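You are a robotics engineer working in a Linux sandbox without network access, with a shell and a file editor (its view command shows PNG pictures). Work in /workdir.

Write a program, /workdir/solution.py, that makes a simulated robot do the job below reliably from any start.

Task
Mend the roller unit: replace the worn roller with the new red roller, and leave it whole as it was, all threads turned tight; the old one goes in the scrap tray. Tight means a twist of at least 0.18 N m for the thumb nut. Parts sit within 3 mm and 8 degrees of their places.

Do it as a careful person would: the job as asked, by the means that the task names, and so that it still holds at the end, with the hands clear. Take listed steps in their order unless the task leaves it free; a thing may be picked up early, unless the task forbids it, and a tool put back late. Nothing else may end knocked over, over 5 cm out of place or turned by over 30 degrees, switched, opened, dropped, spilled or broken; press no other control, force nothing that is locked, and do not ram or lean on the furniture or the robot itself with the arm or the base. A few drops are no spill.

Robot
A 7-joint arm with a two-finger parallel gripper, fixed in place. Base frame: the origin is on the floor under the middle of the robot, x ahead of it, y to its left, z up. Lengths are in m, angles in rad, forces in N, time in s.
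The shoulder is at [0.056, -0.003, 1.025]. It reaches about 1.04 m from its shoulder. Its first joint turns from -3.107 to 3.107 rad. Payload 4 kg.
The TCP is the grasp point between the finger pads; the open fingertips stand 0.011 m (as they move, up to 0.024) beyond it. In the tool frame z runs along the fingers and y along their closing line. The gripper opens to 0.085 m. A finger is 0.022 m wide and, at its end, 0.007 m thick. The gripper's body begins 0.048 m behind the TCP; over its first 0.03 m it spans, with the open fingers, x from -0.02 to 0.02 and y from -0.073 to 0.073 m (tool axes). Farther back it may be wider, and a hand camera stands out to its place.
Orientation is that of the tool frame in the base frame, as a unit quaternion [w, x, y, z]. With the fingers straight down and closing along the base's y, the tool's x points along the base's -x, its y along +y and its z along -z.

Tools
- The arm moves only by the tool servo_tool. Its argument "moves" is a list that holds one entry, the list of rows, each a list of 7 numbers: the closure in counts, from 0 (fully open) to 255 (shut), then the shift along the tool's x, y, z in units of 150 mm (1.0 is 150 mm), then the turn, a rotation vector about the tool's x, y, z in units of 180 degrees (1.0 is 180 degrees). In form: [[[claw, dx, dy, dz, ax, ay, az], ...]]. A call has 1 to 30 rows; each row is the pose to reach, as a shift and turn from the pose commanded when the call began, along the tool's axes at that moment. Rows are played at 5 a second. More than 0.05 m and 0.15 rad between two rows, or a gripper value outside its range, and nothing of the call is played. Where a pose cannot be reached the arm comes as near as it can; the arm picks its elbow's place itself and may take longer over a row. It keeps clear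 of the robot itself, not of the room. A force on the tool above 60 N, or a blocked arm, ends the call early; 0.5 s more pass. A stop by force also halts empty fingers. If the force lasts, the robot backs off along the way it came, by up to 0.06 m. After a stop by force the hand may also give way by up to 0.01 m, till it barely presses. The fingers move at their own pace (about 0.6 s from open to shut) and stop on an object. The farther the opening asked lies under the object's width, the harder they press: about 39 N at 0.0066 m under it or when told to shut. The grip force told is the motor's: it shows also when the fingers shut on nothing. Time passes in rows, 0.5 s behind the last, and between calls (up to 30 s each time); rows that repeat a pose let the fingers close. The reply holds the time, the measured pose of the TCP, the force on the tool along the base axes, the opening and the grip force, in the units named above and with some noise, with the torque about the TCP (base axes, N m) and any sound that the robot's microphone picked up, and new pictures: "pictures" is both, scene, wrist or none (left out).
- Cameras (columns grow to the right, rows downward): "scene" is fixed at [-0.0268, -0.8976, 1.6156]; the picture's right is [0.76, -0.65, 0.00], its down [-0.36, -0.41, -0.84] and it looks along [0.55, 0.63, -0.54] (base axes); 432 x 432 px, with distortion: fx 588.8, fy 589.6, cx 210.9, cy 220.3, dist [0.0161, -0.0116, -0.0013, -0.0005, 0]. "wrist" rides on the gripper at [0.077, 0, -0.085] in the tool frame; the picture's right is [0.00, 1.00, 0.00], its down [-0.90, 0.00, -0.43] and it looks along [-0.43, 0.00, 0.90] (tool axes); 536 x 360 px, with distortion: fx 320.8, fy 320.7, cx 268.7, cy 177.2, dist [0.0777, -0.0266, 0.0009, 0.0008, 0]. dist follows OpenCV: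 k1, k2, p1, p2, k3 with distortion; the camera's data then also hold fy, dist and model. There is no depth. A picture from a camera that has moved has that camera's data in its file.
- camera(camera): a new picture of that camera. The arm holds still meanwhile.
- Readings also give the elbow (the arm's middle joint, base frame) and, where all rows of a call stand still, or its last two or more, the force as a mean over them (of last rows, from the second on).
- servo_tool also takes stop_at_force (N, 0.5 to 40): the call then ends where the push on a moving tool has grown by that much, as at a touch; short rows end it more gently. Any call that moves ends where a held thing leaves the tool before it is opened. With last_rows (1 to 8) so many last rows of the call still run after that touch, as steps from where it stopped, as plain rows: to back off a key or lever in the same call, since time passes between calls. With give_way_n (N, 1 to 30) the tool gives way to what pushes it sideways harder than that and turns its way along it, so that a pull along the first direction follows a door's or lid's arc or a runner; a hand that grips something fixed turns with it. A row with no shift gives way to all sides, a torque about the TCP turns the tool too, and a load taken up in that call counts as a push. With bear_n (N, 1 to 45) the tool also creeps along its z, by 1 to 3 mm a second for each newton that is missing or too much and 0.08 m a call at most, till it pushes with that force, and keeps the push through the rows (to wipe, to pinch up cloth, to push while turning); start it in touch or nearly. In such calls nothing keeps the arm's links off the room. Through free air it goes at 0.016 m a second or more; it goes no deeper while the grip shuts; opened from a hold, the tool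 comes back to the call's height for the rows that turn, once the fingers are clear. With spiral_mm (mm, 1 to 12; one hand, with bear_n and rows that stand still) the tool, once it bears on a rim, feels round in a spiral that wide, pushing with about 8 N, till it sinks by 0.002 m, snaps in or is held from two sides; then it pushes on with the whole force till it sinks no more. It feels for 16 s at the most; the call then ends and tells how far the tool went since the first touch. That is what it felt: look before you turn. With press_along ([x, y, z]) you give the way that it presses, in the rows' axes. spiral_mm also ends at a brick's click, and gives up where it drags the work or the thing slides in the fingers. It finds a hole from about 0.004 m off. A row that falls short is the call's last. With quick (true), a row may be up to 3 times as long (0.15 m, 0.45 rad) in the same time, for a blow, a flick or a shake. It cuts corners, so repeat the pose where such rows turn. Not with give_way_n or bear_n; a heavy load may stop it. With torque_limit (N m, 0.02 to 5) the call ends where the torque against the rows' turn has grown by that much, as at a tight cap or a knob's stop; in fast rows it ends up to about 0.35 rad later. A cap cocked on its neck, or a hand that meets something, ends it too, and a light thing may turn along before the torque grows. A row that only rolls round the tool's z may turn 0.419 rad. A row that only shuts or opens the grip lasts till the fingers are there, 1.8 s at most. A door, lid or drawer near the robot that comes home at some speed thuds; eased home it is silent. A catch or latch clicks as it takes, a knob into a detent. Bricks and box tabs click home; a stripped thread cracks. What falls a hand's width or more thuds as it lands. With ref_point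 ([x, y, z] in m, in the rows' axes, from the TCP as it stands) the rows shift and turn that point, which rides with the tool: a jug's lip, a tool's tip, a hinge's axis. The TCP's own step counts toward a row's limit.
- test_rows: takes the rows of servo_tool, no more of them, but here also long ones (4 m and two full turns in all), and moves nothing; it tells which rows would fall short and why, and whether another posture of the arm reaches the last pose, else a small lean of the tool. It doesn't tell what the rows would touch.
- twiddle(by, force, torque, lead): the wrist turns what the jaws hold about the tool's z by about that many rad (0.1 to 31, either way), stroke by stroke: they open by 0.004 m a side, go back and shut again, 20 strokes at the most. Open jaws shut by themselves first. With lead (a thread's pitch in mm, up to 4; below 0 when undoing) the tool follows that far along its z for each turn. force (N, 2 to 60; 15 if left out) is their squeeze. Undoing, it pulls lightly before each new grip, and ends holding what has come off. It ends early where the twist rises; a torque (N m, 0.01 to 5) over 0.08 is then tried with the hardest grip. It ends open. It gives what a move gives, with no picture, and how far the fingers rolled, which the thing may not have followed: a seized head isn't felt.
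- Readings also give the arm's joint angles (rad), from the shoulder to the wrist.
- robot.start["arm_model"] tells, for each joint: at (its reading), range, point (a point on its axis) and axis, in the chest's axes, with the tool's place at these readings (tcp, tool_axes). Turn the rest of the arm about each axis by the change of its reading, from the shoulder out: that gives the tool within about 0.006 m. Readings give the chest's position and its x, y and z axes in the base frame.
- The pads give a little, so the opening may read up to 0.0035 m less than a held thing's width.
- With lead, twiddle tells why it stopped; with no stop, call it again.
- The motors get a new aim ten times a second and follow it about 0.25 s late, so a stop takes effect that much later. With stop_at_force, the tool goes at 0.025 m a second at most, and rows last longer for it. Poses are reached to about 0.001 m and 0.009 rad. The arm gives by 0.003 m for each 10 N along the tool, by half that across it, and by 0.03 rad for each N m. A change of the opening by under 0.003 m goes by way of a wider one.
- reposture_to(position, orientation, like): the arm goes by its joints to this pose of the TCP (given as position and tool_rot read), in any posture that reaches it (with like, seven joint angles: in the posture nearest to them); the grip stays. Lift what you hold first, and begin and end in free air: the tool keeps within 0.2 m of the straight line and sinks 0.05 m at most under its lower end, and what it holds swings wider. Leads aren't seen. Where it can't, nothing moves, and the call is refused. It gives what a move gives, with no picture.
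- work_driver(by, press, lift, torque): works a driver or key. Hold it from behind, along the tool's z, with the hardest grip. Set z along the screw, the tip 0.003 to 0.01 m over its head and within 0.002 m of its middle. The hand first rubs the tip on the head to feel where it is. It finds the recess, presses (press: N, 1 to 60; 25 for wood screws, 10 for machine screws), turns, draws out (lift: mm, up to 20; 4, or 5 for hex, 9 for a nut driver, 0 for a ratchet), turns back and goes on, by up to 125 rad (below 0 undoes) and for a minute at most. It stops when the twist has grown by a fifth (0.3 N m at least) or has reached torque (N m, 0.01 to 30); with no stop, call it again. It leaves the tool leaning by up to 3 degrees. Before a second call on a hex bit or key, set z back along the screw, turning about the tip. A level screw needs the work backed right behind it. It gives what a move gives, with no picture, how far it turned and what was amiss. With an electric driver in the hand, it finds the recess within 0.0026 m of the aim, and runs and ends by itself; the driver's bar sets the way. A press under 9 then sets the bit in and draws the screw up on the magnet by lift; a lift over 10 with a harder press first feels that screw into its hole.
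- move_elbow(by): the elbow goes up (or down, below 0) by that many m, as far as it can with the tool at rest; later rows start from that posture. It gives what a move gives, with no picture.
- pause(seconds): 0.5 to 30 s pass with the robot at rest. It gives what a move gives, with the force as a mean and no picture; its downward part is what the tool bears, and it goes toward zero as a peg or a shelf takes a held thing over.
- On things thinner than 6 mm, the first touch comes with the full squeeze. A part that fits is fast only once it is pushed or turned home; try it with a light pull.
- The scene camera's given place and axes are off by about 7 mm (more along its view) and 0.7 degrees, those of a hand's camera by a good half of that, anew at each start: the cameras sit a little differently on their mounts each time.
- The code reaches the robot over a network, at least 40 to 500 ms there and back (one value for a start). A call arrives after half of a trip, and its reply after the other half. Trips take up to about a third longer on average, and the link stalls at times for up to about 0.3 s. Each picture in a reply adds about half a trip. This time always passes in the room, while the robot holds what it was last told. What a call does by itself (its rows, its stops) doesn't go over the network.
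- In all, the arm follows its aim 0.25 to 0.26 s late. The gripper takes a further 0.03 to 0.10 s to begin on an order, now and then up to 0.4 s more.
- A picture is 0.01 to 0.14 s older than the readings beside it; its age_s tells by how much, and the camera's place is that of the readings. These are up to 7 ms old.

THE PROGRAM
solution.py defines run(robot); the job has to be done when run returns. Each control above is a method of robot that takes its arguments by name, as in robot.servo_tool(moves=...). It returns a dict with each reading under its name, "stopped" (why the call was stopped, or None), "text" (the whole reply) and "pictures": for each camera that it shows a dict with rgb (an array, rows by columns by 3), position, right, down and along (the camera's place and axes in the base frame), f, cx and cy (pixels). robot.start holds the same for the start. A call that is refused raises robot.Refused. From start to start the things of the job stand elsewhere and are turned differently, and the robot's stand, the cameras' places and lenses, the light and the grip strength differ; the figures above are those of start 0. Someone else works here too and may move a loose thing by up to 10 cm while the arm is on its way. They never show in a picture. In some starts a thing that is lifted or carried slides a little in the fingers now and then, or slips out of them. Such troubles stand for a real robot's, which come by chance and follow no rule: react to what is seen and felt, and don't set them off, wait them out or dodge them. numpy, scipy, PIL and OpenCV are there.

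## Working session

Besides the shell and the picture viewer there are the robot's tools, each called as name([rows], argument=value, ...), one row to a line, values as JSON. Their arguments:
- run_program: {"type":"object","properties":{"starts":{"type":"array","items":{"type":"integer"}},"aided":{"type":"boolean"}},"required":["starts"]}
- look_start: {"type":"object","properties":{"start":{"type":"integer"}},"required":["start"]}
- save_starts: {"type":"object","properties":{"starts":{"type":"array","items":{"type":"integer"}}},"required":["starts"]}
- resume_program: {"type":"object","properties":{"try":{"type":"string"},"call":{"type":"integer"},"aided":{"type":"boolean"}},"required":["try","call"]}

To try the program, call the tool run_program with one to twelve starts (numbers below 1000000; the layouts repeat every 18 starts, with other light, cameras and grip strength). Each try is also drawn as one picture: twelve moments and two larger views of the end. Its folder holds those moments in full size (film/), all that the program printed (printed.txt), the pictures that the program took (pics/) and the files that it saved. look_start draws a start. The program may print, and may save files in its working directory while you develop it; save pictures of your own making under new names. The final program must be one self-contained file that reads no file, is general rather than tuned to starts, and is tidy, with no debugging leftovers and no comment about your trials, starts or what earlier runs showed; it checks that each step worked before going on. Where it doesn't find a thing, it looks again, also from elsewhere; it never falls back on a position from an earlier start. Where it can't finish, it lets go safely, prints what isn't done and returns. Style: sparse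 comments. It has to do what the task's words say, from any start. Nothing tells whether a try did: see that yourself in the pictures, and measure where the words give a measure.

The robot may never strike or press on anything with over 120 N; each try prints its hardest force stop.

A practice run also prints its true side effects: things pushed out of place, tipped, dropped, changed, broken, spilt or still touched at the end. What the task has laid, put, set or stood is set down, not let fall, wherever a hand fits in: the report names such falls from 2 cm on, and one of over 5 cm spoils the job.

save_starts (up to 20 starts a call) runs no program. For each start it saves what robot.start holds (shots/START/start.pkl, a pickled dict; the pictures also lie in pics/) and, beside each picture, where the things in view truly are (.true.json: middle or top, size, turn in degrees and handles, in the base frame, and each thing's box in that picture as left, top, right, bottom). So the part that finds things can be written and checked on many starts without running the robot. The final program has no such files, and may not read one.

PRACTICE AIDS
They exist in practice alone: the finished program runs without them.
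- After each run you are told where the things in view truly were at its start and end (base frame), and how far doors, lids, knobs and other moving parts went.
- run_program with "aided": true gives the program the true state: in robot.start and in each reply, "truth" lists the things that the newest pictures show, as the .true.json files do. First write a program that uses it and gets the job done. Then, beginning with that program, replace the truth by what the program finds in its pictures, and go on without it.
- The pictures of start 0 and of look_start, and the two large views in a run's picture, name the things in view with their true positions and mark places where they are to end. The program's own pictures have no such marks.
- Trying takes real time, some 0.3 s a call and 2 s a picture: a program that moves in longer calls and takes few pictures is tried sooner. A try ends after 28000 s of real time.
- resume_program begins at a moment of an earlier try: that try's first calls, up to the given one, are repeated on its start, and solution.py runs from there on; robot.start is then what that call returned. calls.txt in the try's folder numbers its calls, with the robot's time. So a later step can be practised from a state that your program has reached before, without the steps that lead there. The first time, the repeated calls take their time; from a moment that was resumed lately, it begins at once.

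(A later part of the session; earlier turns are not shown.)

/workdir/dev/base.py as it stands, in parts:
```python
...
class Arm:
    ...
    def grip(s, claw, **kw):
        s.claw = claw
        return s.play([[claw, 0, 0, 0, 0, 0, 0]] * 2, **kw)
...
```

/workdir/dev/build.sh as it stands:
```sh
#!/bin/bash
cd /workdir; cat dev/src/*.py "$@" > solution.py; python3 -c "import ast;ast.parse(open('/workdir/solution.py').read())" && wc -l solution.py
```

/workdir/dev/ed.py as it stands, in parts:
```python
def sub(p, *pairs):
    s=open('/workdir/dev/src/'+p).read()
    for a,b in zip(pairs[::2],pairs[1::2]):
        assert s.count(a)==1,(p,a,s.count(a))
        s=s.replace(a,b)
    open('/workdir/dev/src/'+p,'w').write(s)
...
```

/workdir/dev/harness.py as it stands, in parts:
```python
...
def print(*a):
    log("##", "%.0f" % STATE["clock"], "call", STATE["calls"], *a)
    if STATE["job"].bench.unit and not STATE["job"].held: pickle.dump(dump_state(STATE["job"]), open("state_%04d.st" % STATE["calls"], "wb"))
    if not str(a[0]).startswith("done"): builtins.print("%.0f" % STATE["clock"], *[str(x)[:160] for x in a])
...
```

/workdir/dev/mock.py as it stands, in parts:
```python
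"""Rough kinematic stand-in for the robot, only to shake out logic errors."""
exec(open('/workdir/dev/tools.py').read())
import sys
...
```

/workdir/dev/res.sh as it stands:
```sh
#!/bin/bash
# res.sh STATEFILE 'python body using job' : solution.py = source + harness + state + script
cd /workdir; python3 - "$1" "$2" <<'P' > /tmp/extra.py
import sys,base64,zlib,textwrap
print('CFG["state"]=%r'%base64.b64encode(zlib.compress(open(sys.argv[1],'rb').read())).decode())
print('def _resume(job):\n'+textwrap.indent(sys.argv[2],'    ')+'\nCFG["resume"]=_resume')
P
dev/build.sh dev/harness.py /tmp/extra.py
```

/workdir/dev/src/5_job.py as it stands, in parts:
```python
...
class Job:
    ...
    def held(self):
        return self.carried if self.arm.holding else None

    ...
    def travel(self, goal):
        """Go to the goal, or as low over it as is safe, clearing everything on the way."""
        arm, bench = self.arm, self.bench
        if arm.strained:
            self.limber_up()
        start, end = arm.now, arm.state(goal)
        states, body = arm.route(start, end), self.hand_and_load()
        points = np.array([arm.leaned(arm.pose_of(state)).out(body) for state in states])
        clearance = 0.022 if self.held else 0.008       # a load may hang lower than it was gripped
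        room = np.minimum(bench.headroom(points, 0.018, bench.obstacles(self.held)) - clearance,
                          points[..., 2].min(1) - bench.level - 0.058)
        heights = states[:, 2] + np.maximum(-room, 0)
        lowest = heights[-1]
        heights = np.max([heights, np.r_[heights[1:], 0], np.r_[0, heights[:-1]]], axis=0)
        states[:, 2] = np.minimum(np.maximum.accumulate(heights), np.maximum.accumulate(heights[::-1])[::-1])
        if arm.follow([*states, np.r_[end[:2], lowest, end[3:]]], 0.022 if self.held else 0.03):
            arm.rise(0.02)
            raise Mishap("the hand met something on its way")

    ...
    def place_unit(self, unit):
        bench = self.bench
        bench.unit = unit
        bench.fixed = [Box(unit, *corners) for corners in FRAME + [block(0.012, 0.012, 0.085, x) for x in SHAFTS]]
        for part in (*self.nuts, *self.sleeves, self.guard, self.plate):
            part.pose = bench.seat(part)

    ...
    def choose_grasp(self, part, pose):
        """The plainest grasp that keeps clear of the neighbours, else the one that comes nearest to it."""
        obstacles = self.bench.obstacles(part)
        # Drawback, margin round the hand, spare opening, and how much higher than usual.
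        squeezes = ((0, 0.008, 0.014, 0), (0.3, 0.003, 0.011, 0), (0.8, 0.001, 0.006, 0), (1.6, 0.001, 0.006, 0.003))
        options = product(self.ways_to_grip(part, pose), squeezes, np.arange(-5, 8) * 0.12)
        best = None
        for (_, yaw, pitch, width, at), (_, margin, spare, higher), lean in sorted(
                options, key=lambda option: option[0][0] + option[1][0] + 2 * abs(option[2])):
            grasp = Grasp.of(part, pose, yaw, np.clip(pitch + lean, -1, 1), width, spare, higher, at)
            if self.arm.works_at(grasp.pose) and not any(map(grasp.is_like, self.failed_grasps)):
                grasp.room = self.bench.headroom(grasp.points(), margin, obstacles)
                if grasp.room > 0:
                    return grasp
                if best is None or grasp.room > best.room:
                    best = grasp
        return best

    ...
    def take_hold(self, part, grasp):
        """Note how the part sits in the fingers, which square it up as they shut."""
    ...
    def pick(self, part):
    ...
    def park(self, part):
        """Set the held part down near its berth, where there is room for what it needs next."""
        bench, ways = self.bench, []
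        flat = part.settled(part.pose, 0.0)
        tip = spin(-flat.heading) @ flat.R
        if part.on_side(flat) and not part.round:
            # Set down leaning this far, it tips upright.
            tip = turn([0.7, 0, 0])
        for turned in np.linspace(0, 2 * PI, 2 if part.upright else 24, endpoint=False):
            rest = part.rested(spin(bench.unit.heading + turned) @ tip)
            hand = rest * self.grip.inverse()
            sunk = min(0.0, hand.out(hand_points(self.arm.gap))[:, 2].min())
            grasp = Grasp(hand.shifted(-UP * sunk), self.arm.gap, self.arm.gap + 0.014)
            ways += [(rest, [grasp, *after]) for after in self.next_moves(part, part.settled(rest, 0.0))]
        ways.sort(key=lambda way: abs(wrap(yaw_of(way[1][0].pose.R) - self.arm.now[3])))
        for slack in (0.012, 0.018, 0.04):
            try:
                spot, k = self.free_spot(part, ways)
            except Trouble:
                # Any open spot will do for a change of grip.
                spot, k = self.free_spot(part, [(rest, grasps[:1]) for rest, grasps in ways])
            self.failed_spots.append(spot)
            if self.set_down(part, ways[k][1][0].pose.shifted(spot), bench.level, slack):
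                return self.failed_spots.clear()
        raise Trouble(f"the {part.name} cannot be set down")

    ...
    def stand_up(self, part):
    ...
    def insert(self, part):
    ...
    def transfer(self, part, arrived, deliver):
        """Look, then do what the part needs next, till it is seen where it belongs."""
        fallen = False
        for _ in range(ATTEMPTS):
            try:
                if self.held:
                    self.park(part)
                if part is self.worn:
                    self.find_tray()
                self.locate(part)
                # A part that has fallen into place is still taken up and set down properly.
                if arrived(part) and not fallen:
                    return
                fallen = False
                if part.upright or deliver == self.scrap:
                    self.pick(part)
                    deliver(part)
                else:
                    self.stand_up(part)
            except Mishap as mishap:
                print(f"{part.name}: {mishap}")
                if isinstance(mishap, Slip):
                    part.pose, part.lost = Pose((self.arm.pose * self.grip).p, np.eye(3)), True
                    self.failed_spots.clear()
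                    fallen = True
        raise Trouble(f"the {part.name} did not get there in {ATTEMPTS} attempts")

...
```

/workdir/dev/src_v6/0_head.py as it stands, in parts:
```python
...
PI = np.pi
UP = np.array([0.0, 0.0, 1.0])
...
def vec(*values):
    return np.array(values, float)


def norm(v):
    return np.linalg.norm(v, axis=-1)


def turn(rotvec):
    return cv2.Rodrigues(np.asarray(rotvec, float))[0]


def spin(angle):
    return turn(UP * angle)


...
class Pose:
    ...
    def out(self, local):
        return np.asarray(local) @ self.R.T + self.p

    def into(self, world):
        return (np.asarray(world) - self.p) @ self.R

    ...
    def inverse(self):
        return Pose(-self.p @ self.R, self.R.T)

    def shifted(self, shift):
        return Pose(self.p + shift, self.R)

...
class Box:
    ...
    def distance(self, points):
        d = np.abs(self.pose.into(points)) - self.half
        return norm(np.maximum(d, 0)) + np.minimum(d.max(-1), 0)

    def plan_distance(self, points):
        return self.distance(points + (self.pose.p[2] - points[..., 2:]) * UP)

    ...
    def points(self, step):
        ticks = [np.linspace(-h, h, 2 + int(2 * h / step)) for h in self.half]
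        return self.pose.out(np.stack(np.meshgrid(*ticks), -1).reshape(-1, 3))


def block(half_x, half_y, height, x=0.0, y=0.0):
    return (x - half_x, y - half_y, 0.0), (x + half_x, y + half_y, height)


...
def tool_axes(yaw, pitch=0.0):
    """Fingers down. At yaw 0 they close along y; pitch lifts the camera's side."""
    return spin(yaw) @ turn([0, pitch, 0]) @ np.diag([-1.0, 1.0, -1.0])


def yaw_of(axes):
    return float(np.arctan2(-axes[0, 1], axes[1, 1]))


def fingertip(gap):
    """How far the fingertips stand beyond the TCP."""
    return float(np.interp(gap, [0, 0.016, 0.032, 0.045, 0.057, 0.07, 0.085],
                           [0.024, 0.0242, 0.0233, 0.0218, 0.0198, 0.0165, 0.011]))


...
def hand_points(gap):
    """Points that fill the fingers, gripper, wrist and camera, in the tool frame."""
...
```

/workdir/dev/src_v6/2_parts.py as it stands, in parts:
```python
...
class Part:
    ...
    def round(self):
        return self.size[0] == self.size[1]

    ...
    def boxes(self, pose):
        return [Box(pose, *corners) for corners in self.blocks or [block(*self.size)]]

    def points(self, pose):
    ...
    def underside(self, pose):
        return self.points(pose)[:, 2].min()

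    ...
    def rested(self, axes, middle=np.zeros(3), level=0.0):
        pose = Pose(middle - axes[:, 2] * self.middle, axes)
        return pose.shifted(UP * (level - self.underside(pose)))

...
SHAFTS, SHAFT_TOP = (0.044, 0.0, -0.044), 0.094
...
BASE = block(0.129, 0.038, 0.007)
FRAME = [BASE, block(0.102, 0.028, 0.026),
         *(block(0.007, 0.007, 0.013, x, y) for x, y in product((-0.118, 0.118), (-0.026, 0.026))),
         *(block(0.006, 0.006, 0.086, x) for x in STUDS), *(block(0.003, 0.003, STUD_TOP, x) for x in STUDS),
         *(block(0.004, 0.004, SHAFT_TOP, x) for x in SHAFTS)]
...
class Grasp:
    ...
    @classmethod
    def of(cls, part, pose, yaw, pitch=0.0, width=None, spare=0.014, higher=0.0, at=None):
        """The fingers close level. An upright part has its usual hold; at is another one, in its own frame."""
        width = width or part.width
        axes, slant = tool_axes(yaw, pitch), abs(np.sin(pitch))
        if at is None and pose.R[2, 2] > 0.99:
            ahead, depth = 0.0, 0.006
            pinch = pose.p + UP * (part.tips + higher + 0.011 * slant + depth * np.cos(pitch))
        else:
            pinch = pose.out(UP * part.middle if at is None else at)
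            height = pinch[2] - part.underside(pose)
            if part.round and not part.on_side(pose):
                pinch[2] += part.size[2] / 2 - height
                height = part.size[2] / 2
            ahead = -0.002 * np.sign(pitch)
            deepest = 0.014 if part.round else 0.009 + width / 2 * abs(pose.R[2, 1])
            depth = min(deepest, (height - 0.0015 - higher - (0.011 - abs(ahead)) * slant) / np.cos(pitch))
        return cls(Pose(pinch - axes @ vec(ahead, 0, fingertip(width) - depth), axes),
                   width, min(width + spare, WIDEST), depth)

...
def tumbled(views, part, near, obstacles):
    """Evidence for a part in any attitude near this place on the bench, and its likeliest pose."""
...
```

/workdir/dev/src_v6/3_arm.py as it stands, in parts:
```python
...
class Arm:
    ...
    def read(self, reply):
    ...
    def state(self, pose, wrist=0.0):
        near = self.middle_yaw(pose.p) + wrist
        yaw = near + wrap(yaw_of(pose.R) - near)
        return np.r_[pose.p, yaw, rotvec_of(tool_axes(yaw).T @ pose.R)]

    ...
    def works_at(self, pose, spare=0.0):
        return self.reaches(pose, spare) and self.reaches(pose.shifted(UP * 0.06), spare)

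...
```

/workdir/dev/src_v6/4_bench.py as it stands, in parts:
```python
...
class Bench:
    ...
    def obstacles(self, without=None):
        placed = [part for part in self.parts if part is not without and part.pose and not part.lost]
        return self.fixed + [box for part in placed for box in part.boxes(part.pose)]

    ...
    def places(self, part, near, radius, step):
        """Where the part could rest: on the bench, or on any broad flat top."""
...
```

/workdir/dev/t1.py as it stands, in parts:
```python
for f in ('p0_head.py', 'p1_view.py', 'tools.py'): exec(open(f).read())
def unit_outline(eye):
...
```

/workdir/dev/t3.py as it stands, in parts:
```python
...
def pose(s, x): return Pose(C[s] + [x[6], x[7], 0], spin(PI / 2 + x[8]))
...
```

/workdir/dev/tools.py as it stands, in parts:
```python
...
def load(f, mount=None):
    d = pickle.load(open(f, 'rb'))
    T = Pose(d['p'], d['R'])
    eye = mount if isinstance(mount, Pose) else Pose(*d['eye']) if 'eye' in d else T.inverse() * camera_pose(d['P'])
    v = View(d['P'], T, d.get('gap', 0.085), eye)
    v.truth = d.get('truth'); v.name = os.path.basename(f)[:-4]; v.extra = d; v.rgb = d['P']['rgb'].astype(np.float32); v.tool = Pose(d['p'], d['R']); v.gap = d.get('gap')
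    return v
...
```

```bash
cd /workdir; ls runs/040_start308/*.st runs/040_start302/*.st runs/040_start300/*.st | tr '\n' ' '; cat dev/u6.py | head -40; cat dev/mk.sh; wc -l dev/mock.py dev/mock2.py
```

```text
runs/040_start300/state_0029.st runs/040_start300/state_0085.st runs/040_start300/state_0137.st runs/040_start300/state_0159.st runs/040_start300/state_0168.st runs/040_start300/state_0182.st runs/040_start300/state_0189.st runs/040_start300/state_0200.st runs/040_start300/state_0214.st runs/040_start300/state_0222.st runs/040_start300/state_0236.st runs/040_start300/state_0279.st runs/040_start300/state_0287.st runs/040_start300/state_0302.st runs/040_start300/state_0315.st runs/040_start300/state_0320.st runs/040_start300/state_0326.st runs/040_start300/state_0331.st runs/040_start300/state_0336.st runs/040_start300/state_0341.st runs/040_start300/state_0346.st runs/040_start300/state_0351.st runs/040_start300/state_0356.st runs/040_start300/state_0361.st runs/040_start302/state_0030.st runs/040_start302/state_0077.st runs/040_start302/state_0099.st runs/040_start302/state_0155.st runs/040_start302/state_0166.st runs/040_start302/state_0180.st runs/040_start302/state_0187.st runs/040_start302/state_0204.st runs/040_start302/state_0221.st runs/040_start302/state_0238.st runs/040_start302/state_0241.st runs/040_start302/state_0251.st runs/040_start302/state_0260.st runs/040_start302/state_0267.st runs/040_start302/state_0274.st runs/040_start302/state_0282.st runs/040_start302/state_0288.st runs/040_start302/state_0296.st runs/040_start302/state_0302.st runs/040_start302/state_0309.st runs/040_start302/state_0316.st runs/040_start302/state_0325.st runs/040_start302/state_0332.st runs/040_start308/state_0030.st runs/040_start308/state_0085.st runs/040_start308/state_0137.st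 runs/040_start308/state_0181.st runs/040_start308/state_0190.st runs/040_start308/state_0204.st exec(open('/workdir/dev/u5.py').read().split("if __name__")[0])
def balanced(view,outline,pose,blockers=(),eps=3.0):
    points, uv, n = view.trace(outline, pose, blockers)
    a=view.agreement(uv,n); s=a.sum()/max(len(points),50)
    w=(n@np.array([np.cos(np.arange(0,PI,PI/12)),np.sin(np.arange(0,PI,PI/12))]))**K
    return s, float(((a@w+eps*s*.5)/(w.sum(0)+eps)).min())
def solid(view,part,pose):
    pts=np.vstack([part.contour(-0.003)+UP*z for z in np.linspace(.2,.8,3)*part.size[2]])
    return float(view.share(part.colour,pose.out(pts))), float(view.share('bench',pose.out(pts)))
if __name__=='__main__':
    D=pickle.load(open('/tmp/fp1.pkl','rb')); cache={}; rows=[]
    for f,name,s,p,R,true in D:
        if f not in cache: v=load(f); cache={f:(v,bench_of(v))}
        v,b=cache[f]; part=[q for q in b.parts if q.name==name][0]; pose=Pose(p,R); ob=b.obstacles(part)
        near=norm(pose.out(UP*part.middle)-part.pose.out(UP*part.middle))<.02
        r=[]
        for K in (2,6,12): r.append(balanced(v,part.outline,pose,ob)[1])
        rows.append((name,2 if true else 1 if near else 0,s,*r,*solid(v,part,pose),f,p,R))
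    pickle.dump(rows,open('/tmp/rows.pkl','wb'))
    for name in sorted({r[0] for r in rows}):
        for k in (2,1,0):
            A=np.array([r[2:8] for r in rows if r[0]==name and r[1]==k])
            if len(A): print(name[:12].ljust(12),['far ','near','true'][k],'%4d'%len(A),' | '.join(' '.join('%.2f'%x for x in np.percentile(c,[0,5,50] if k==2 else [50,95,100])) for c in A.T))
#!/bin/bash
# mk.sh "seedsA" "seedsB" options
cd /workdir; export OMP_NUM_THREADS=1; a=$1; b=$2; shift; shift
(timeout 560 python3 dev/mock.py $a "$@" | grep -v ^done > /tmp/m1.txt) & (timeout 560 python3 dev/mock.py $b "$@" | grep -v ^done > /tmp/m2.txt); wait; cat /tmp/m1.txt /tmp/m2.txt | cut -c1-170
  219 dev/mock.py
   33 dev/mock2.py
  252 total
```

```bash
cd /workdir; cat > dev/w0.py <<'EOF'
exec(open('/workdir/dev/tools.py').read())
import types
_start = pickle.load(open(sorted(glob.glob('/workdir/shots/*/start.pkl'))[0], 'rb'))
def job_of(f):
    d = pickle.load(open(f, 'rb'))
    robot = types.SimpleNamespace(start=dict(_start, arm_model=d['model']), Refused=ValueError)
    job = Job(robot); b = job.bench; b.level = d["level"]; job.place_unit(Pose(*d["unit"])); job.arm.eye = Pose(*d["eye"]); job.arm.opening = d["opening"]
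    bare = np.unpackbits(d["bare"])[:b.inland.size].reshape(b.inland.shape)
    b.bare = bare > 0; b.inland = b.CELL * (cv2.distanceTransform(1 - bare, cv2.DIST_L2, 5) - cv2.distanceTransform(bare, cv2.DIST_L2, 5))
    for q, v in zip(b.parts, d["parts"]):
        if v: q.pose, q.lost, q.station = Pose(v[0], v[1]), v[2], v[3]
    if d["known"]: del b.fixed[len(FRAME) + SHAFTS.index(job.worn.station)]
    return job
def hold(job, part, grasp, gap):
    job.arm.pose = job.arm.aim = grasp.pose; job.arm.gap = gap; job.arm.opening = 0.0; job.arm.now = job.arm.state(grasp.pose)
    job.take_hold(part, grasp)
EOF
cat > dev/w1.py <<'EOF'
exec(open('/workdir/dev/w0.py').read())
job = job_of('runs/040_start308/state_0204.st'); b = job.bench; part = job.guard
views = [load(glob.glob('runs/040_start308/%03d*.pkl' % k)[0]) for k in (23, 24, 25)]
s, part.pose = tumbled(views, part, vec(0.498, -0.046, b.level), b.obstacles(part)); part.lost = False
print(s, part.pose.p, part.pose.R.round(2))
g = job.choose_grasp(part, part.pose); print(g.pose.p, g.pose.R.round(2), g.room)
hold(job, part, g, 0.0038); print(part.pose.R.round(2))
for tipa in (0.7, 0.9, 1.1, PI/2):
  tip = turn([tipa, 0, 0]); out = []
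  for turned in np.linspace(0, 2 * PI, 24, endpoint=False):
    rest = part.rested(spin(b.unit.heading + turned) @ tip); hand = rest * job.grip.inverse()
    sunk = min(0.0, hand.out(hand_points(job.arm.gap))[:, 2].min())
    out.append(sum(job.arm.works_at(hand.shifted(-UP*sunk + vec(x, y, b.level)), 0.04) for x in (0.4, 0.45, 0.5, 0.6) for y in np.arange(-0.5, 0.3, 0.1)))
  print(tipa, 'sunk %.3f' % sunk, 'tilt %.2f' % np.arccos(-hand.R[2, 2]), out, 'grasp pts min z %.4f' % Grasp(hand.shifted(-UP * sunk), job.arm.gap, job.arm.gap + 0.014).points()[:, 2].min())
im = np.uint8(b.inland < 0) * 120
for box in b.obstacles(part):
    im[box.plan_distance(b.cells + UP * b.level) < 0] = 255
cv2.imwrite('/tmp/b.png', cv2.resize(im[::-1, ::-1], None, fx=2, fy=2, interpolation=0))
EOF
time python3 dev/w1.py
```

```text
0.9046253282095589 [ 0.47820671 -0.03630067  0.75735722] [[-0.1   0.49  0.87]
 [ 1.    0.05  0.08]
 [-0.    0.87 -0.49]]
[0.4778542  0.04691438 0.77645594] [[ 0.09 -1.    0.04]
 [-0.88 -0.1  -0.46]
 [ 0.46  0.   -0.89]] 0.010070120861657705
[[-0.1 -0.   1. ]
 [ 1.   0.   0.1]
 [-0.   1.  -0. ]]
0.7 sunk 0.000 tilt 0.96 [5, 0, 0, 1, 5, 12, 16, 17, 21, 19, 16, 11, 8, 3, 1, 0, 4, 6, 10, 14, 18, 13, 12, 8] grasp pts min z -0.0036
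0.9 sunk 0.000 tilt 0.80 [4, 3, 0, 3, 6, 11, 19, 19, 21, 22, 19, 15, 12, 9, 8, 5, 8, 6, 8, 7, 8, 8, 7, 6] grasp pts min z 0.0003
1.1 sunk 0.000 tilt 0.66 [0, 0, 0, 3, 6, 9, 16, 19, 22, 23, 22, 20, 16, 14, 12, 11, 8, 7, 4, 3, 0, 1, 1, 1] grasp pts min z 0.0041
1.5707963267948966 sunk 0.000 tilt 0.48 [32, 25, 18, 11, 9, 6, 9, 13, 17, 19, 21, 24, 24, 18, 12, 9, 3, 1, 1, 6, 11, 18, 23, 29] grasp pts min z 0.0122
real	0m5.955s
user	0m5.843s
sys	0m0.301s
```

```bash
cd /workdir; python3 - <<'EOF'
import sys; sys.path.insert(0,'dev')
from ed import *
sub('5_job.py',
"""            hand = rest * self.grip.inverse()
            sunk = min(0.0, hand.out(hand_points(self.arm.gap))[:, 2].min())
            grasp = Grasp(hand.shifted(-UP * sunk), self.arm.gap, self.arm.gap + 0.014)
""",
"""            grasp = Grasp(rest * self.grip.inverse(), self.arm.gap, self.arm.gap + 0.014)
            grasp.pose.p[2] -= min(0.0, grasp.points()[:, 2].min())
""",
"""        clearance = 0.022 if self.held else 0.008       # a load may hang lower than it was gripped
""",
"""        # A load may slide down as far as the fingertips.
        clearance = self.held.size[2] - self.held.tips + 0.001 if self.held else 0.008
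""",
"""                fallen = False
                if part.upright or deliver == self.scrap:
                    self.pick(part)
                    deliver(part)
                else:
                    self.stand_up(part)
""",
"""                if part.upright or deliver == self.scrap:
                    self.pick(part)
                    deliver(part)
                    fallen = False
                else:
                    self.stand_up(part)
""")
EOF
cat > dev/w2.py <<'EOF'
exec(open('/workdir/dev/w0.py').read())
import sys
def cases(n):
    rng = np.random.default_rng(1)
    for name, st in (('collar', 'runs/040_start302/state_0251.st'), ('sleeve', 'runs/040_start302/state_0187.st'), ('nut', 'runs/040_start302/state_0030.st')):
        job = job_of(st); b = job.bench
        part = dict(collar=job.collar, sleeve=job.sleeves[0], nut=job.nuts[0])[name]
        if name == 'sleeve': job.guard.pose = b.unit * Pose(vec(0, 0.21, 0), np.eye(3))
        part.lost = True; ob = b.obstacles(part); k = 0
        P = b.places(part, b.unit.p, 0.17, 0.002); P = P[Box(b.unit, *BASE).plan_distance(P) < 0.04]
        while k < n:
            p = P[rng.integers(len(P))]; side = rng.random() < 0.35
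            pose = part.rested(spin(rng.uniform(0, 2 * PI)) @ turn([PI / 2 * side, 0, 0]), p, p[2])
            pts = part.points(pose) + UP * 0.0005
            if min(box.distance(pts).min() for box in ob) < 0: continue
            k += 1
            yield name, job, part, pose, side
if __name__ == '__main__':
    R = {}
    for name, job, part, pose, side in cases(int(sys.argv[1])):
        t = time.time(); g = job.choose_grasp(part, pose); u = job.bench.unit.into(pose.out(UP * part.middle))
        z = part.underside(pose) - job.bench.level
        R.setdefault((name, 'bench' if z < 0.003 else 'base' if z < 0.01 else 'frame' if z < 0.03 else 'top'), []).append((g.room > 0, time.time() - t, side, u))
    for k, v in sorted(R.items()):
        print(k, '%d/%d' % (sum(a[0] for a in v), len(v)), 'tmax %.1f' % max(a[1] for a in v), ' '.join('%s(%.0f,%.0f)' % ('su'[not a[2]], 1000 * a[3][0], 1000 * a[3][1]) for a in v if not a[0])[:400])
EOF
export OMP_NUM_THREADS=1; nproc; time python3 dev/w2.py 50
```

```text
1
('collar', 'bench') 44/45 tmax 3.4 s(-54,-48)
('collar', 'frame') 3/5 tmax 4.4 u(-48,-22) s(88,16)
('nut', 'bench') 37/45 tmax 4.4 s(2,-66) s(-114,-60) u(22,-54) s(-40,-70) u(-96,-56) u(-76,-76) s(-76,-60) u(-68,-54)
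('nut', 'frame') 0/2 tmax 5.3 u(28,26) u(84,20)
('nut', 'top') 3/3 tmax 0.2 
('sleeve', 'base') 0/2 tmax 5.2 u(-4,36) u(114,4)
('sleeve', 'bench') 30/36 tmax 4.0 u(-50,-74) u(-88,-68) u(-0,-64) s(12,-62) s(-102,-50) s(-62,-62)
('sleeve', 'frame') 0/5 tmax 4.8 u(86,-20) s(78,-26) u(-94,-16) u(-86,14) u(92,22)
('sleeve', 'top') 6/7 tmax 2.3 s(-14,14)
real	2m38.912s
user	2m36.624s
sys	0m0.086s
```

```bash
cd /workdir; cp -r dev/src dev/src_v7a; python3 - <<'EOF'
import sys; sys.path.insert(0,'dev')
from ed import *
sub('0_head.py',
"""def block(half_x""",
"""class Drum(Box):
    \"\"\"The cylinder that fits in a box.\"\"\"

    def distance(self, points):
        p = self.pose.into(points)
        d = np.stack([norm(p[..., :2]), np.abs(p[..., 2])], -1) - self.half[1:]
        return norm(np.maximum(d, 0)) + np.minimum(d.max(-1), 0)


def block(half_x""")
sub('2_parts.py',
"""        return [Box(pose, *corners) for corners in self.blocks or [block(*self.size)]]
""",
"""        return [Drum(pose, *block(*self.size))] if self.round else [Box(pose, *corners) for corners in self.blocks]
""",
"width=None, spare=0.014, higher=0.0, at=None):",
"width=None, spare=0.014, higher=0.0, ahead=0.0, at=None):",
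"""            ahead, depth = 0.0, 0.006
            pinch = pose.p + UP * (part.tips + higher + 0.011 * slant + depth * np.cos(pitch))
""",
"""            depth = 0.006
            pinch = pose.p + UP * (part.tips + higher + 0.011 * slant + depth * np.cos(pitch) + ahead * axes[2, 0])
""",
"""            ahead = -0.002 * np.sign(pitch)
""",
"""            ahead = ahead or -0.002 * np.sign(pitch)
""",
"""(height - 0.0015 - higher - (0.011 - abs(ahead)) * slant) / np.cos(pitch))""",
"""(height - 0.0015 - higher - 0.011 * slant - ahead * axes[2, 0]) / np.cos(pitch))""")
sub('5_job.py',
"""        bench.fixed = [Box(unit, *corners) for corners in FRAME + [block(0.012, 0.012, 0.085, x) for x in SHAFTS]]
""",
"""        bench.fixed = [Box(unit, *corners) for corners in FRAME]
        bench.fixed += [Drum(unit, *block(0.012, 0.012, 0.085, x)) for x in SHAFTS]
""",
"""        # Drawback, margin round the hand, spare opening, and how much higher than usual.
        squeezes = ((0, 0.008, 0.014, 0), (0.3, 0.003, 0.011, 0), (0.8, 0.001, 0.006, 0), (1.6, 0.001, 0.006, 0.003))
""",
"""        # Drawback, margin round the hand, spare opening, how much higher than usual, and how far off the pads' middle.
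        squeezes = [(0, 0.008, 0.014, 0, 0), (0.3, 0.003, 0.011, 0, 0), (0.8, 0.001, 0.006, 0, 0),
                    (1.6, 0.001, 0.006, 0.003, 0)]
        squeezes += [(1.4, 0.001, 0.006, higher, ahead)
                     for higher, ahead in product((0, -0.003), (-0.006, 0.006)) if part.round]
""",
"(_, margin, spare, higher), lean in sorted(","(_, margin, *offsets), lean in sorted(",
"width, spare, higher, at)","width, *offsets, at)")
EOF
python3 - <<'EOF'
exec(open('/workdir/dev/tools.py').read())
for p in (0.3,-0.3): print(p, tool_axes(0,p)[2,0])
EOF
export OMP_NUM_THREADS=1; time python3 dev/w2.py 50
```

```text
0.3 0.29552020666133955
-0.3 -0.29552020666133955
('collar', 'base') 1/3 tmax 8.8 u(116,-0) s(84,38)
('collar', 'bench') 41/42 tmax 4.0 s(-2,-54)
('collar', 'frame') 4/5 tmax 8.5 u(64,-18)
('nut', 'base') 1/1 tmax 0.8 
('nut', 'bench') 40/42 tmax 4.0 s(66,-62) s(6,-66)
('nut', 'frame') 0/4 tmax 10.0 u(-18,-26) u(68,26) u(-46,-28) u(84,-24)
('nut', 'top') 3/3 tmax 0.0 
('sleeve', 'base') 2/3 tmax 8.5 u(68,-36)
('sleeve', 'bench') 23/30 tmax 8.6 u(-48,-76) u(12,-66) u(-70,-70) s(-8,-64) u(30,-54) s(76,-60) s(-30,-56)
('sleeve', 'frame') 0/12 tmax 9.7 u(8,20) u(-64,22) s(32,-24) u(60,-18) u(92,20) u(50,-22) s(-24,-22) s(34,-26) u(-86,18) s(80,-16) u(-94,-14) u(-82,-28)
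('sleeve', 'top') 5/5 tmax 2.6 
real	4m54.132s
user	4m51.987s
sys	0m0.079s
```

```bash
cd /workdir; cmp solution.py dev/clean_v6.py && echo "solution.py is clean v6"; diff -ru dev/src_v6 dev/src
```

```text
solution.py is clean v6
diff -ru dev/src_v6/0_head.py dev/src/0_head.py
--- dev/src_v6/0_head.py	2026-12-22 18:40:59.703520248 +0000
+++ dev/src/0_head.py	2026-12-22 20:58:20.816136263 +0000
@@ -125,6 +125,15 @@
         return self.pose.out(np.stack(np.meshgrid(*ticks), -1).reshape(-1, 3))
 
 
+class Drum(Box):
+    """The cylinder that fits in a box."""
+
+    def distance(self, points):
+        p = self.pose.into(points)
+        d = np.stack([norm(p[..., :2]), np.abs(p[..., 2])], -1) - self.half[1:]
+        return norm(np.maximum(d, 0)) + np.minimum(d.max(-1), 0)
+
+
 def block(half_x, half_y, height, x=0.0, y=0.0):
     return (x - half_x, y - half_y, 0.0), (x + half_x, y + half_y, height)
 
diff -ru dev/src_v6/2_parts.py dev/src/2_parts.py
--- dev/src_v6/2_parts.py	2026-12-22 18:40:59.703551618 +0000
+++ dev/src/2_parts.py	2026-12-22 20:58:20.816771994 +0000
@@ -156,7 +156,7 @@
         return z < (0.7 if self.round else y)
 
     def boxes(self, pose):
-        return [Box(pose, *corners) for corners in self.blocks or [block(*self.size)]]
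+        return [Drum(pose, *block(*self.size))] if self.round else [Box(pose, *corners) for corners in self.blocks]
 
     def points(self, pose):
         if self.round:
@@ -230,22 +230,22 @@
     room: float = 0.0
 
     @classmethod
-    def of(cls, part, pose, yaw, pitch=0.0, width=None, spare=0.014, higher=0.0, at=None):
+    def of(cls, part, pose, yaw, pitch=0.0, width=None, spare=0.014, higher=0.0, ahead=0.0, at=None):
         """The fingers close level. An upright part has its usual hold; at is another one, in its own frame."""
         width = width or part.width
         axes, slant = tool_axes(yaw, pitch), abs(np.sin(pitch))
         if at is None and pose.R[2, 2] > 0.99:
-            ahead, depth = 0.0, 0.006
-            pinch = pose.p + UP * (part.tips + higher + 0.011 * slant + depth * np.cos(pitch))
+            depth = 0.006
+            pinch = pose.p + UP * (part.tips + higher + 0.011 * slant + depth * np.cos(pitch) + ahead * axes[2, 0])
         else:
             pinch = pose.out(UP * part.middle if at is None else at)
             height = pinch[2] - part.underside(pose)
             if part.round and not part.on_side(pose):
                 pinch[2] += part.size[2] / 2 - height
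                 height = part.size[2] / 2
-            ahead = -0.002 * np.sign(pitch)
+            ahead = ahead or -0.002 * np.sign(pitch)
             deepest = 0.014 if part.round else 0.009 + width / 2 * abs(pose.R[2, 1])
-            depth = min(deepest, (height - 0.0015 - higher - (0.011 - abs(ahead)) * slant) / np.cos(pitch))
+            depth = min(deepest, (height - 0.0015 - higher - 0.011 * slant - ahead * axes[2, 0]) / np.cos(pitch))
         return cls(Pose(pinch - axes @ vec(ahead, 0, fingertip(width) - depth), axes),
                    width, min(width + spare, WIDEST), depth)
 
diff -ru dev/src_v6/5_job.py dev/src/5_job.py
--- dev/src_v6/5_job.py	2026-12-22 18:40:59.703571288 +0000
+++ dev/src/5_job.py	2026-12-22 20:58:20.817576825 +0000
@@ -69,7 +69,9 @@
         start, end = arm.now, arm.state(goal)
         states, body = arm.route(start, end), self.hand_and_load()
         points = np.array([arm.leaned(arm.pose_of(state)).out(body) for state in states])
-        room = np.minimum(bench.headroom(points, 0.018, bench.obstacles(self.held)) - 0.008,
+        # A load may slide down as far as the fingertips.
+        clearance = self.held.size[2] - self.held.tips + 0.001 if self.held else 0.008
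+        room = np.minimum(bench.headroom(points, 0.018, bench.obstacles(self.held)) - clearance,
                           points[..., 2].min(1) - bench.level - 0.058)
         heights = states[:, 2] + np.maximum(-room, 0)
         lowest = heights[-1]
@@ -159,7 +161,8 @@
     def place_unit(self, unit):
         bench = self.bench
         bench.unit = unit
-        bench.fixed = [Box(unit, *corners) for corners in FRAME + [block(0.012, 0.012, 0.085, x) for x in SHAFTS]]
+        bench.fixed = [Box(unit, *corners) for corners in FRAME]
+        bench.fixed += [Drum(unit, *block(0.012, 0.012, 0.085, x)) for x in SHAFTS]
         for part in (*self.nuts, *self.sleeves, self.guard, self.plate):
             part.pose = bench.seat(part)
 
@@ -394,13 +397,16 @@
     def choose_grasp(self, part, pose):
         """The plainest grasp that keeps clear of the neighbours, else the one that comes nearest to it."""
         obstacles = self.bench.obstacles(part)
-        # Drawback, margin round the hand, spare opening, and how much higher than usual.
-        squeezes = ((0, 0.008, 0.014, 0), (0.3, 0.003, 0.011, 0), (0.8, 0.001, 0.006, 0), (1.6, 0.001, 0.006, 0.003))
+        # Drawback, margin round the hand, spare opening, how much higher than usual, and how far off the pads' middle.
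+        squeezes = [(0, 0.008, 0.014, 0, 0), (0.3, 0.003, 0.011, 0, 0), (0.8, 0.001, 0.006, 0, 0),
+                    (1.6, 0.001, 0.006, 0.003, 0)]
+        squeezes += [(1.4, 0.001, 0.006, higher, ahead)
+                     for higher, ahead in product((0, -0.003), (-0.006, 0.006)) if part.round]
         options = product(self.ways_to_grip(part, pose), squeezes, np.arange(-5, 8) * 0.12)
         best = None
-        for (_, yaw, pitch, width, at), (_, margin, spare, higher), lean in sorted(
+        for (_, yaw, pitch, width, at), (_, margin, *offsets), lean in sorted(
                 options, key=lambda option: option[0][0] + option[1][0] + 2 * abs(option[2])):
-            grasp = Grasp.of(part, pose, yaw, np.clip(pitch + lean, -1, 1), width, spare, higher, at)
+            grasp = Grasp.of(part, pose, yaw, np.clip(pitch + lean, -1, 1), width, *offsets, at)
             if self.arm.works_at(grasp.pose) and not any(map(grasp.is_like, self.failed_grasps)):
                 grasp.room = self.bench.headroom(grasp.points(), margin, obstacles)
                 if grasp.room > 0:
@@ -544,9 +550,8 @@
             tip = turn([0.7, 0, 0])
         for turned in np.linspace(0, 2 * PI, 2 if part.upright else 24, endpoint=False):
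             rest = part.rested(spin(bench.unit.heading + turned) @ tip)
-            hand = rest * self.grip.inverse()
-            sunk = min(0.0, hand.out(hand_points(self.arm.gap))[:, 2].min())
-            grasp = Grasp(hand.shifted(-UP * sunk), self.arm.gap, self.arm.gap + 0.014)
+            grasp = Grasp(rest * self.grip.inverse(), self.arm.gap, self.arm.gap + 0.014)
+            grasp.pose.p[2] -= min(0.0, grasp.points()[:, 2].min())
             ways += [(rest, [grasp, *after]) for after in self.next_moves(part, part.settled(rest, 0.0))]
         ways.sort(key=lambda way: abs(wrap(yaw_of(way[1][0].pose.R) - self.arm.now[3])))
         for slack in (0.012, 0.018, 0.04):
@@ -775,10 +780,10 @@
                 # A part that has fallen into place is still taken up and set down properly.
                 if arrived(part) and not fallen:
                     return
-                fallen = False
                 if part.upright or deliver == self.scrap:
                     self.pick(part)
                     deliver(part)
+                    fallen = False
                 else:
                     self.stand_up(part)
             except Mishap as mishap:
@@ -797,7 +802,7 @@
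 
     def withdraw(self):
         """Set down whatever is held, and take the hand clear."""
-        arm, setbacks = self.arm, suppress(Trouble, self.arm.robot.Refused)
+        arm, setbacks = self.arm, suppress(Exception)
         with setbacks:
             if self.held:
                 self.park(self.held)
@@ -816,7 +821,7 @@
         while steps:
             steps[0][1]()
             print("done:", steps.pop(0)[0])
-    except (Trouble, robot.Refused) as trouble:
+    except Exception as trouble:
         print("Stopped:", trouble)
         print("Not done:", "; ".join(name for name, _ in steps))
     job.withdraw()
```

```bash
cd /workdir; cat > dev/w3.py <<'EOF'
exec(open('/workdir/dev/w0.py').read())
job = job_of('runs/040_start302/state_0260.st'); part = job.collar
t=time.time(); g = job.choose_grasp(part, part.pose); u = job.bench.unit
print(u.into(part.pose.p), u.into(g.pinch), 'yaw', yaw_of(g.pose.R) - u.heading, 'tilt', np.arccos(-g.pose.R[2, 2]), 'room', g.room, g.pose.into(part.pose.p + UP * 0.009), fingertip(0.018), time.time()-t)
EOF
python3 dev/w3.py; dev/res.sh runs/040_start302/state_0251.st 'job.transfer(job.collar, job.is_aside, job.park)
print("collar at", job.collar.pose.p)'
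```

```text
[0.02541374 0.02131714 0.02600013] [0.02541374 0.02663911 0.03840167] yaw -4.71238898038469 tilt 0.4800000000000001 room -0.03784072727282817 [ 3.14979941e-03 -8.24688096e-19  2.35622238e-02] 0.0240875 8.3520987033844
1941 solution.py
```

resume_program(try="040_start302", call=251, aided=true)

```text
start 302: the program ran to its end; ended at 1359 s after 154 calls; force stops 0; side effects: none; picture: runs/041_start302/film.png
truly, at the start (base frame, m): red roller middle [0.743, -0.356, 0.765], turned -101.0 degrees; knurled roller middle [0.66, -0.05, 0.791], turned -90.0 degrees; guide roller middle [0.66, -0.094, 0.791], turned -90.0 degrees; top plate middle [0.66, -0.05, 0.834], turned -90.0 degrees; finger guard middle [0.66, -0.05, 0.855], turned -90.0 degrees; thumb nut middle [0.66, 0.038, 0.857], turned -90.0 degrees; thumb nut middle [0.66, -0.138, 0.857], turned -90.0 degrees; worn roller middle [0.66, -0.006, 0.791], turned -90.0 degrees; unit scrap top [0.759, 0.233, 0.744], turned -72.0 degrees
truly, at the end (base frame, m): red roller middle [0.743, -0.356, 0.765], turned -101.0 degrees; knurled roller middle [0.66, -0.05, 0.791], turned -90.0 degrees; guide roller middle [0.66, -0.094, 0.791], turned -90.0 degrees; thrust collar middle [0.639, -0.024, 0.77], turned 9.0 degrees; thrust collar middle [0.66, -0.05, 0.82], turned -90.0 degrees; thrust collar middle [0.66, -0.094, 0.82], turned -90.0 degrees; top plate middle [0.468, -0.049, 0.748], turned -90.0 degrees; finger guard middle [0.549, -0.048, 0.75], turned -81.0 degrees; spacer sleeve middle [0.535, 0.086, 0.747], turned -90.0 degrees; spacer sleeve middle [0.536, -0.187, 0.747], turned -90.0 degrees; thumb nut middle [0.476, 0.091, 0.748], turned -124.0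 degrees; thumb nut middle [0.475, -0.191, 0.748], turned -88.0 degrees; worn roller middle [0.66, -0.006, 0.791], turned -92.0 degrees; unit scrap top [0.759, 0.233, 0.744], turned -72.0 degrees; roller unit leaflet middle [0.902, -0.143, 0.873], turned -92.0 degrees; scrap tray middle [0.759, 0.233, 0.759], turned -72.0 degrees
693 thrust collar: the fingers met something on the way down
727 thrust collar: the fingers met something on the way down
760 thrust collar: the fingers met something on the way down
802 thrust collar: the fingers met something on the way down
846 thrust collar: the fingers met something on the way down
887 thrust collar: the fingers met something on the way down
928 thrust collar: the fingers met something on the way down
968 thrust collar: the fingers met something on the way down
1006 thrust collar: the fingers met something on the way down
1293 thrust collar: the fingers met something on the way down
1329 thrust collar: the fingers met something on the way down
1359 thrust collar: the fingers met something on the way down
Traceback (most recent call last):
  File "solution.py", line 1932, in run
    if "resume" in CFG: CFG["resume"](load_state(robot, pickle.loads(zlib.decompress(base64.b64decode(CFG["state"])))))
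                        ~~~~~~~~~~~~~^^^^^^^^^^^^^^^^^^^^^^^^^^^^^^^^^^^^^^^^^^^^^^^^^^^^^^^^^^^^^^^^^^^^^^^^^^^^^^^^^^
  File "solution.py", line 1939, in _resume
    job.transfer(job.collar, job.is_aside, job.park)
    ~~~~~~~~~~~~^^^^^^^^^^^^^^^^^^^^^^^^^^^^^^^^^^^^
  File "solution.py", line 1811, in transfer
    raise Trouble(f"the {part.name} did not get there in {ATTEMPTS} attempts")
<run_path>.Trouble: the thrust collar did not get there in 12 attempts

clock 1359 calls 154 pics 35
```

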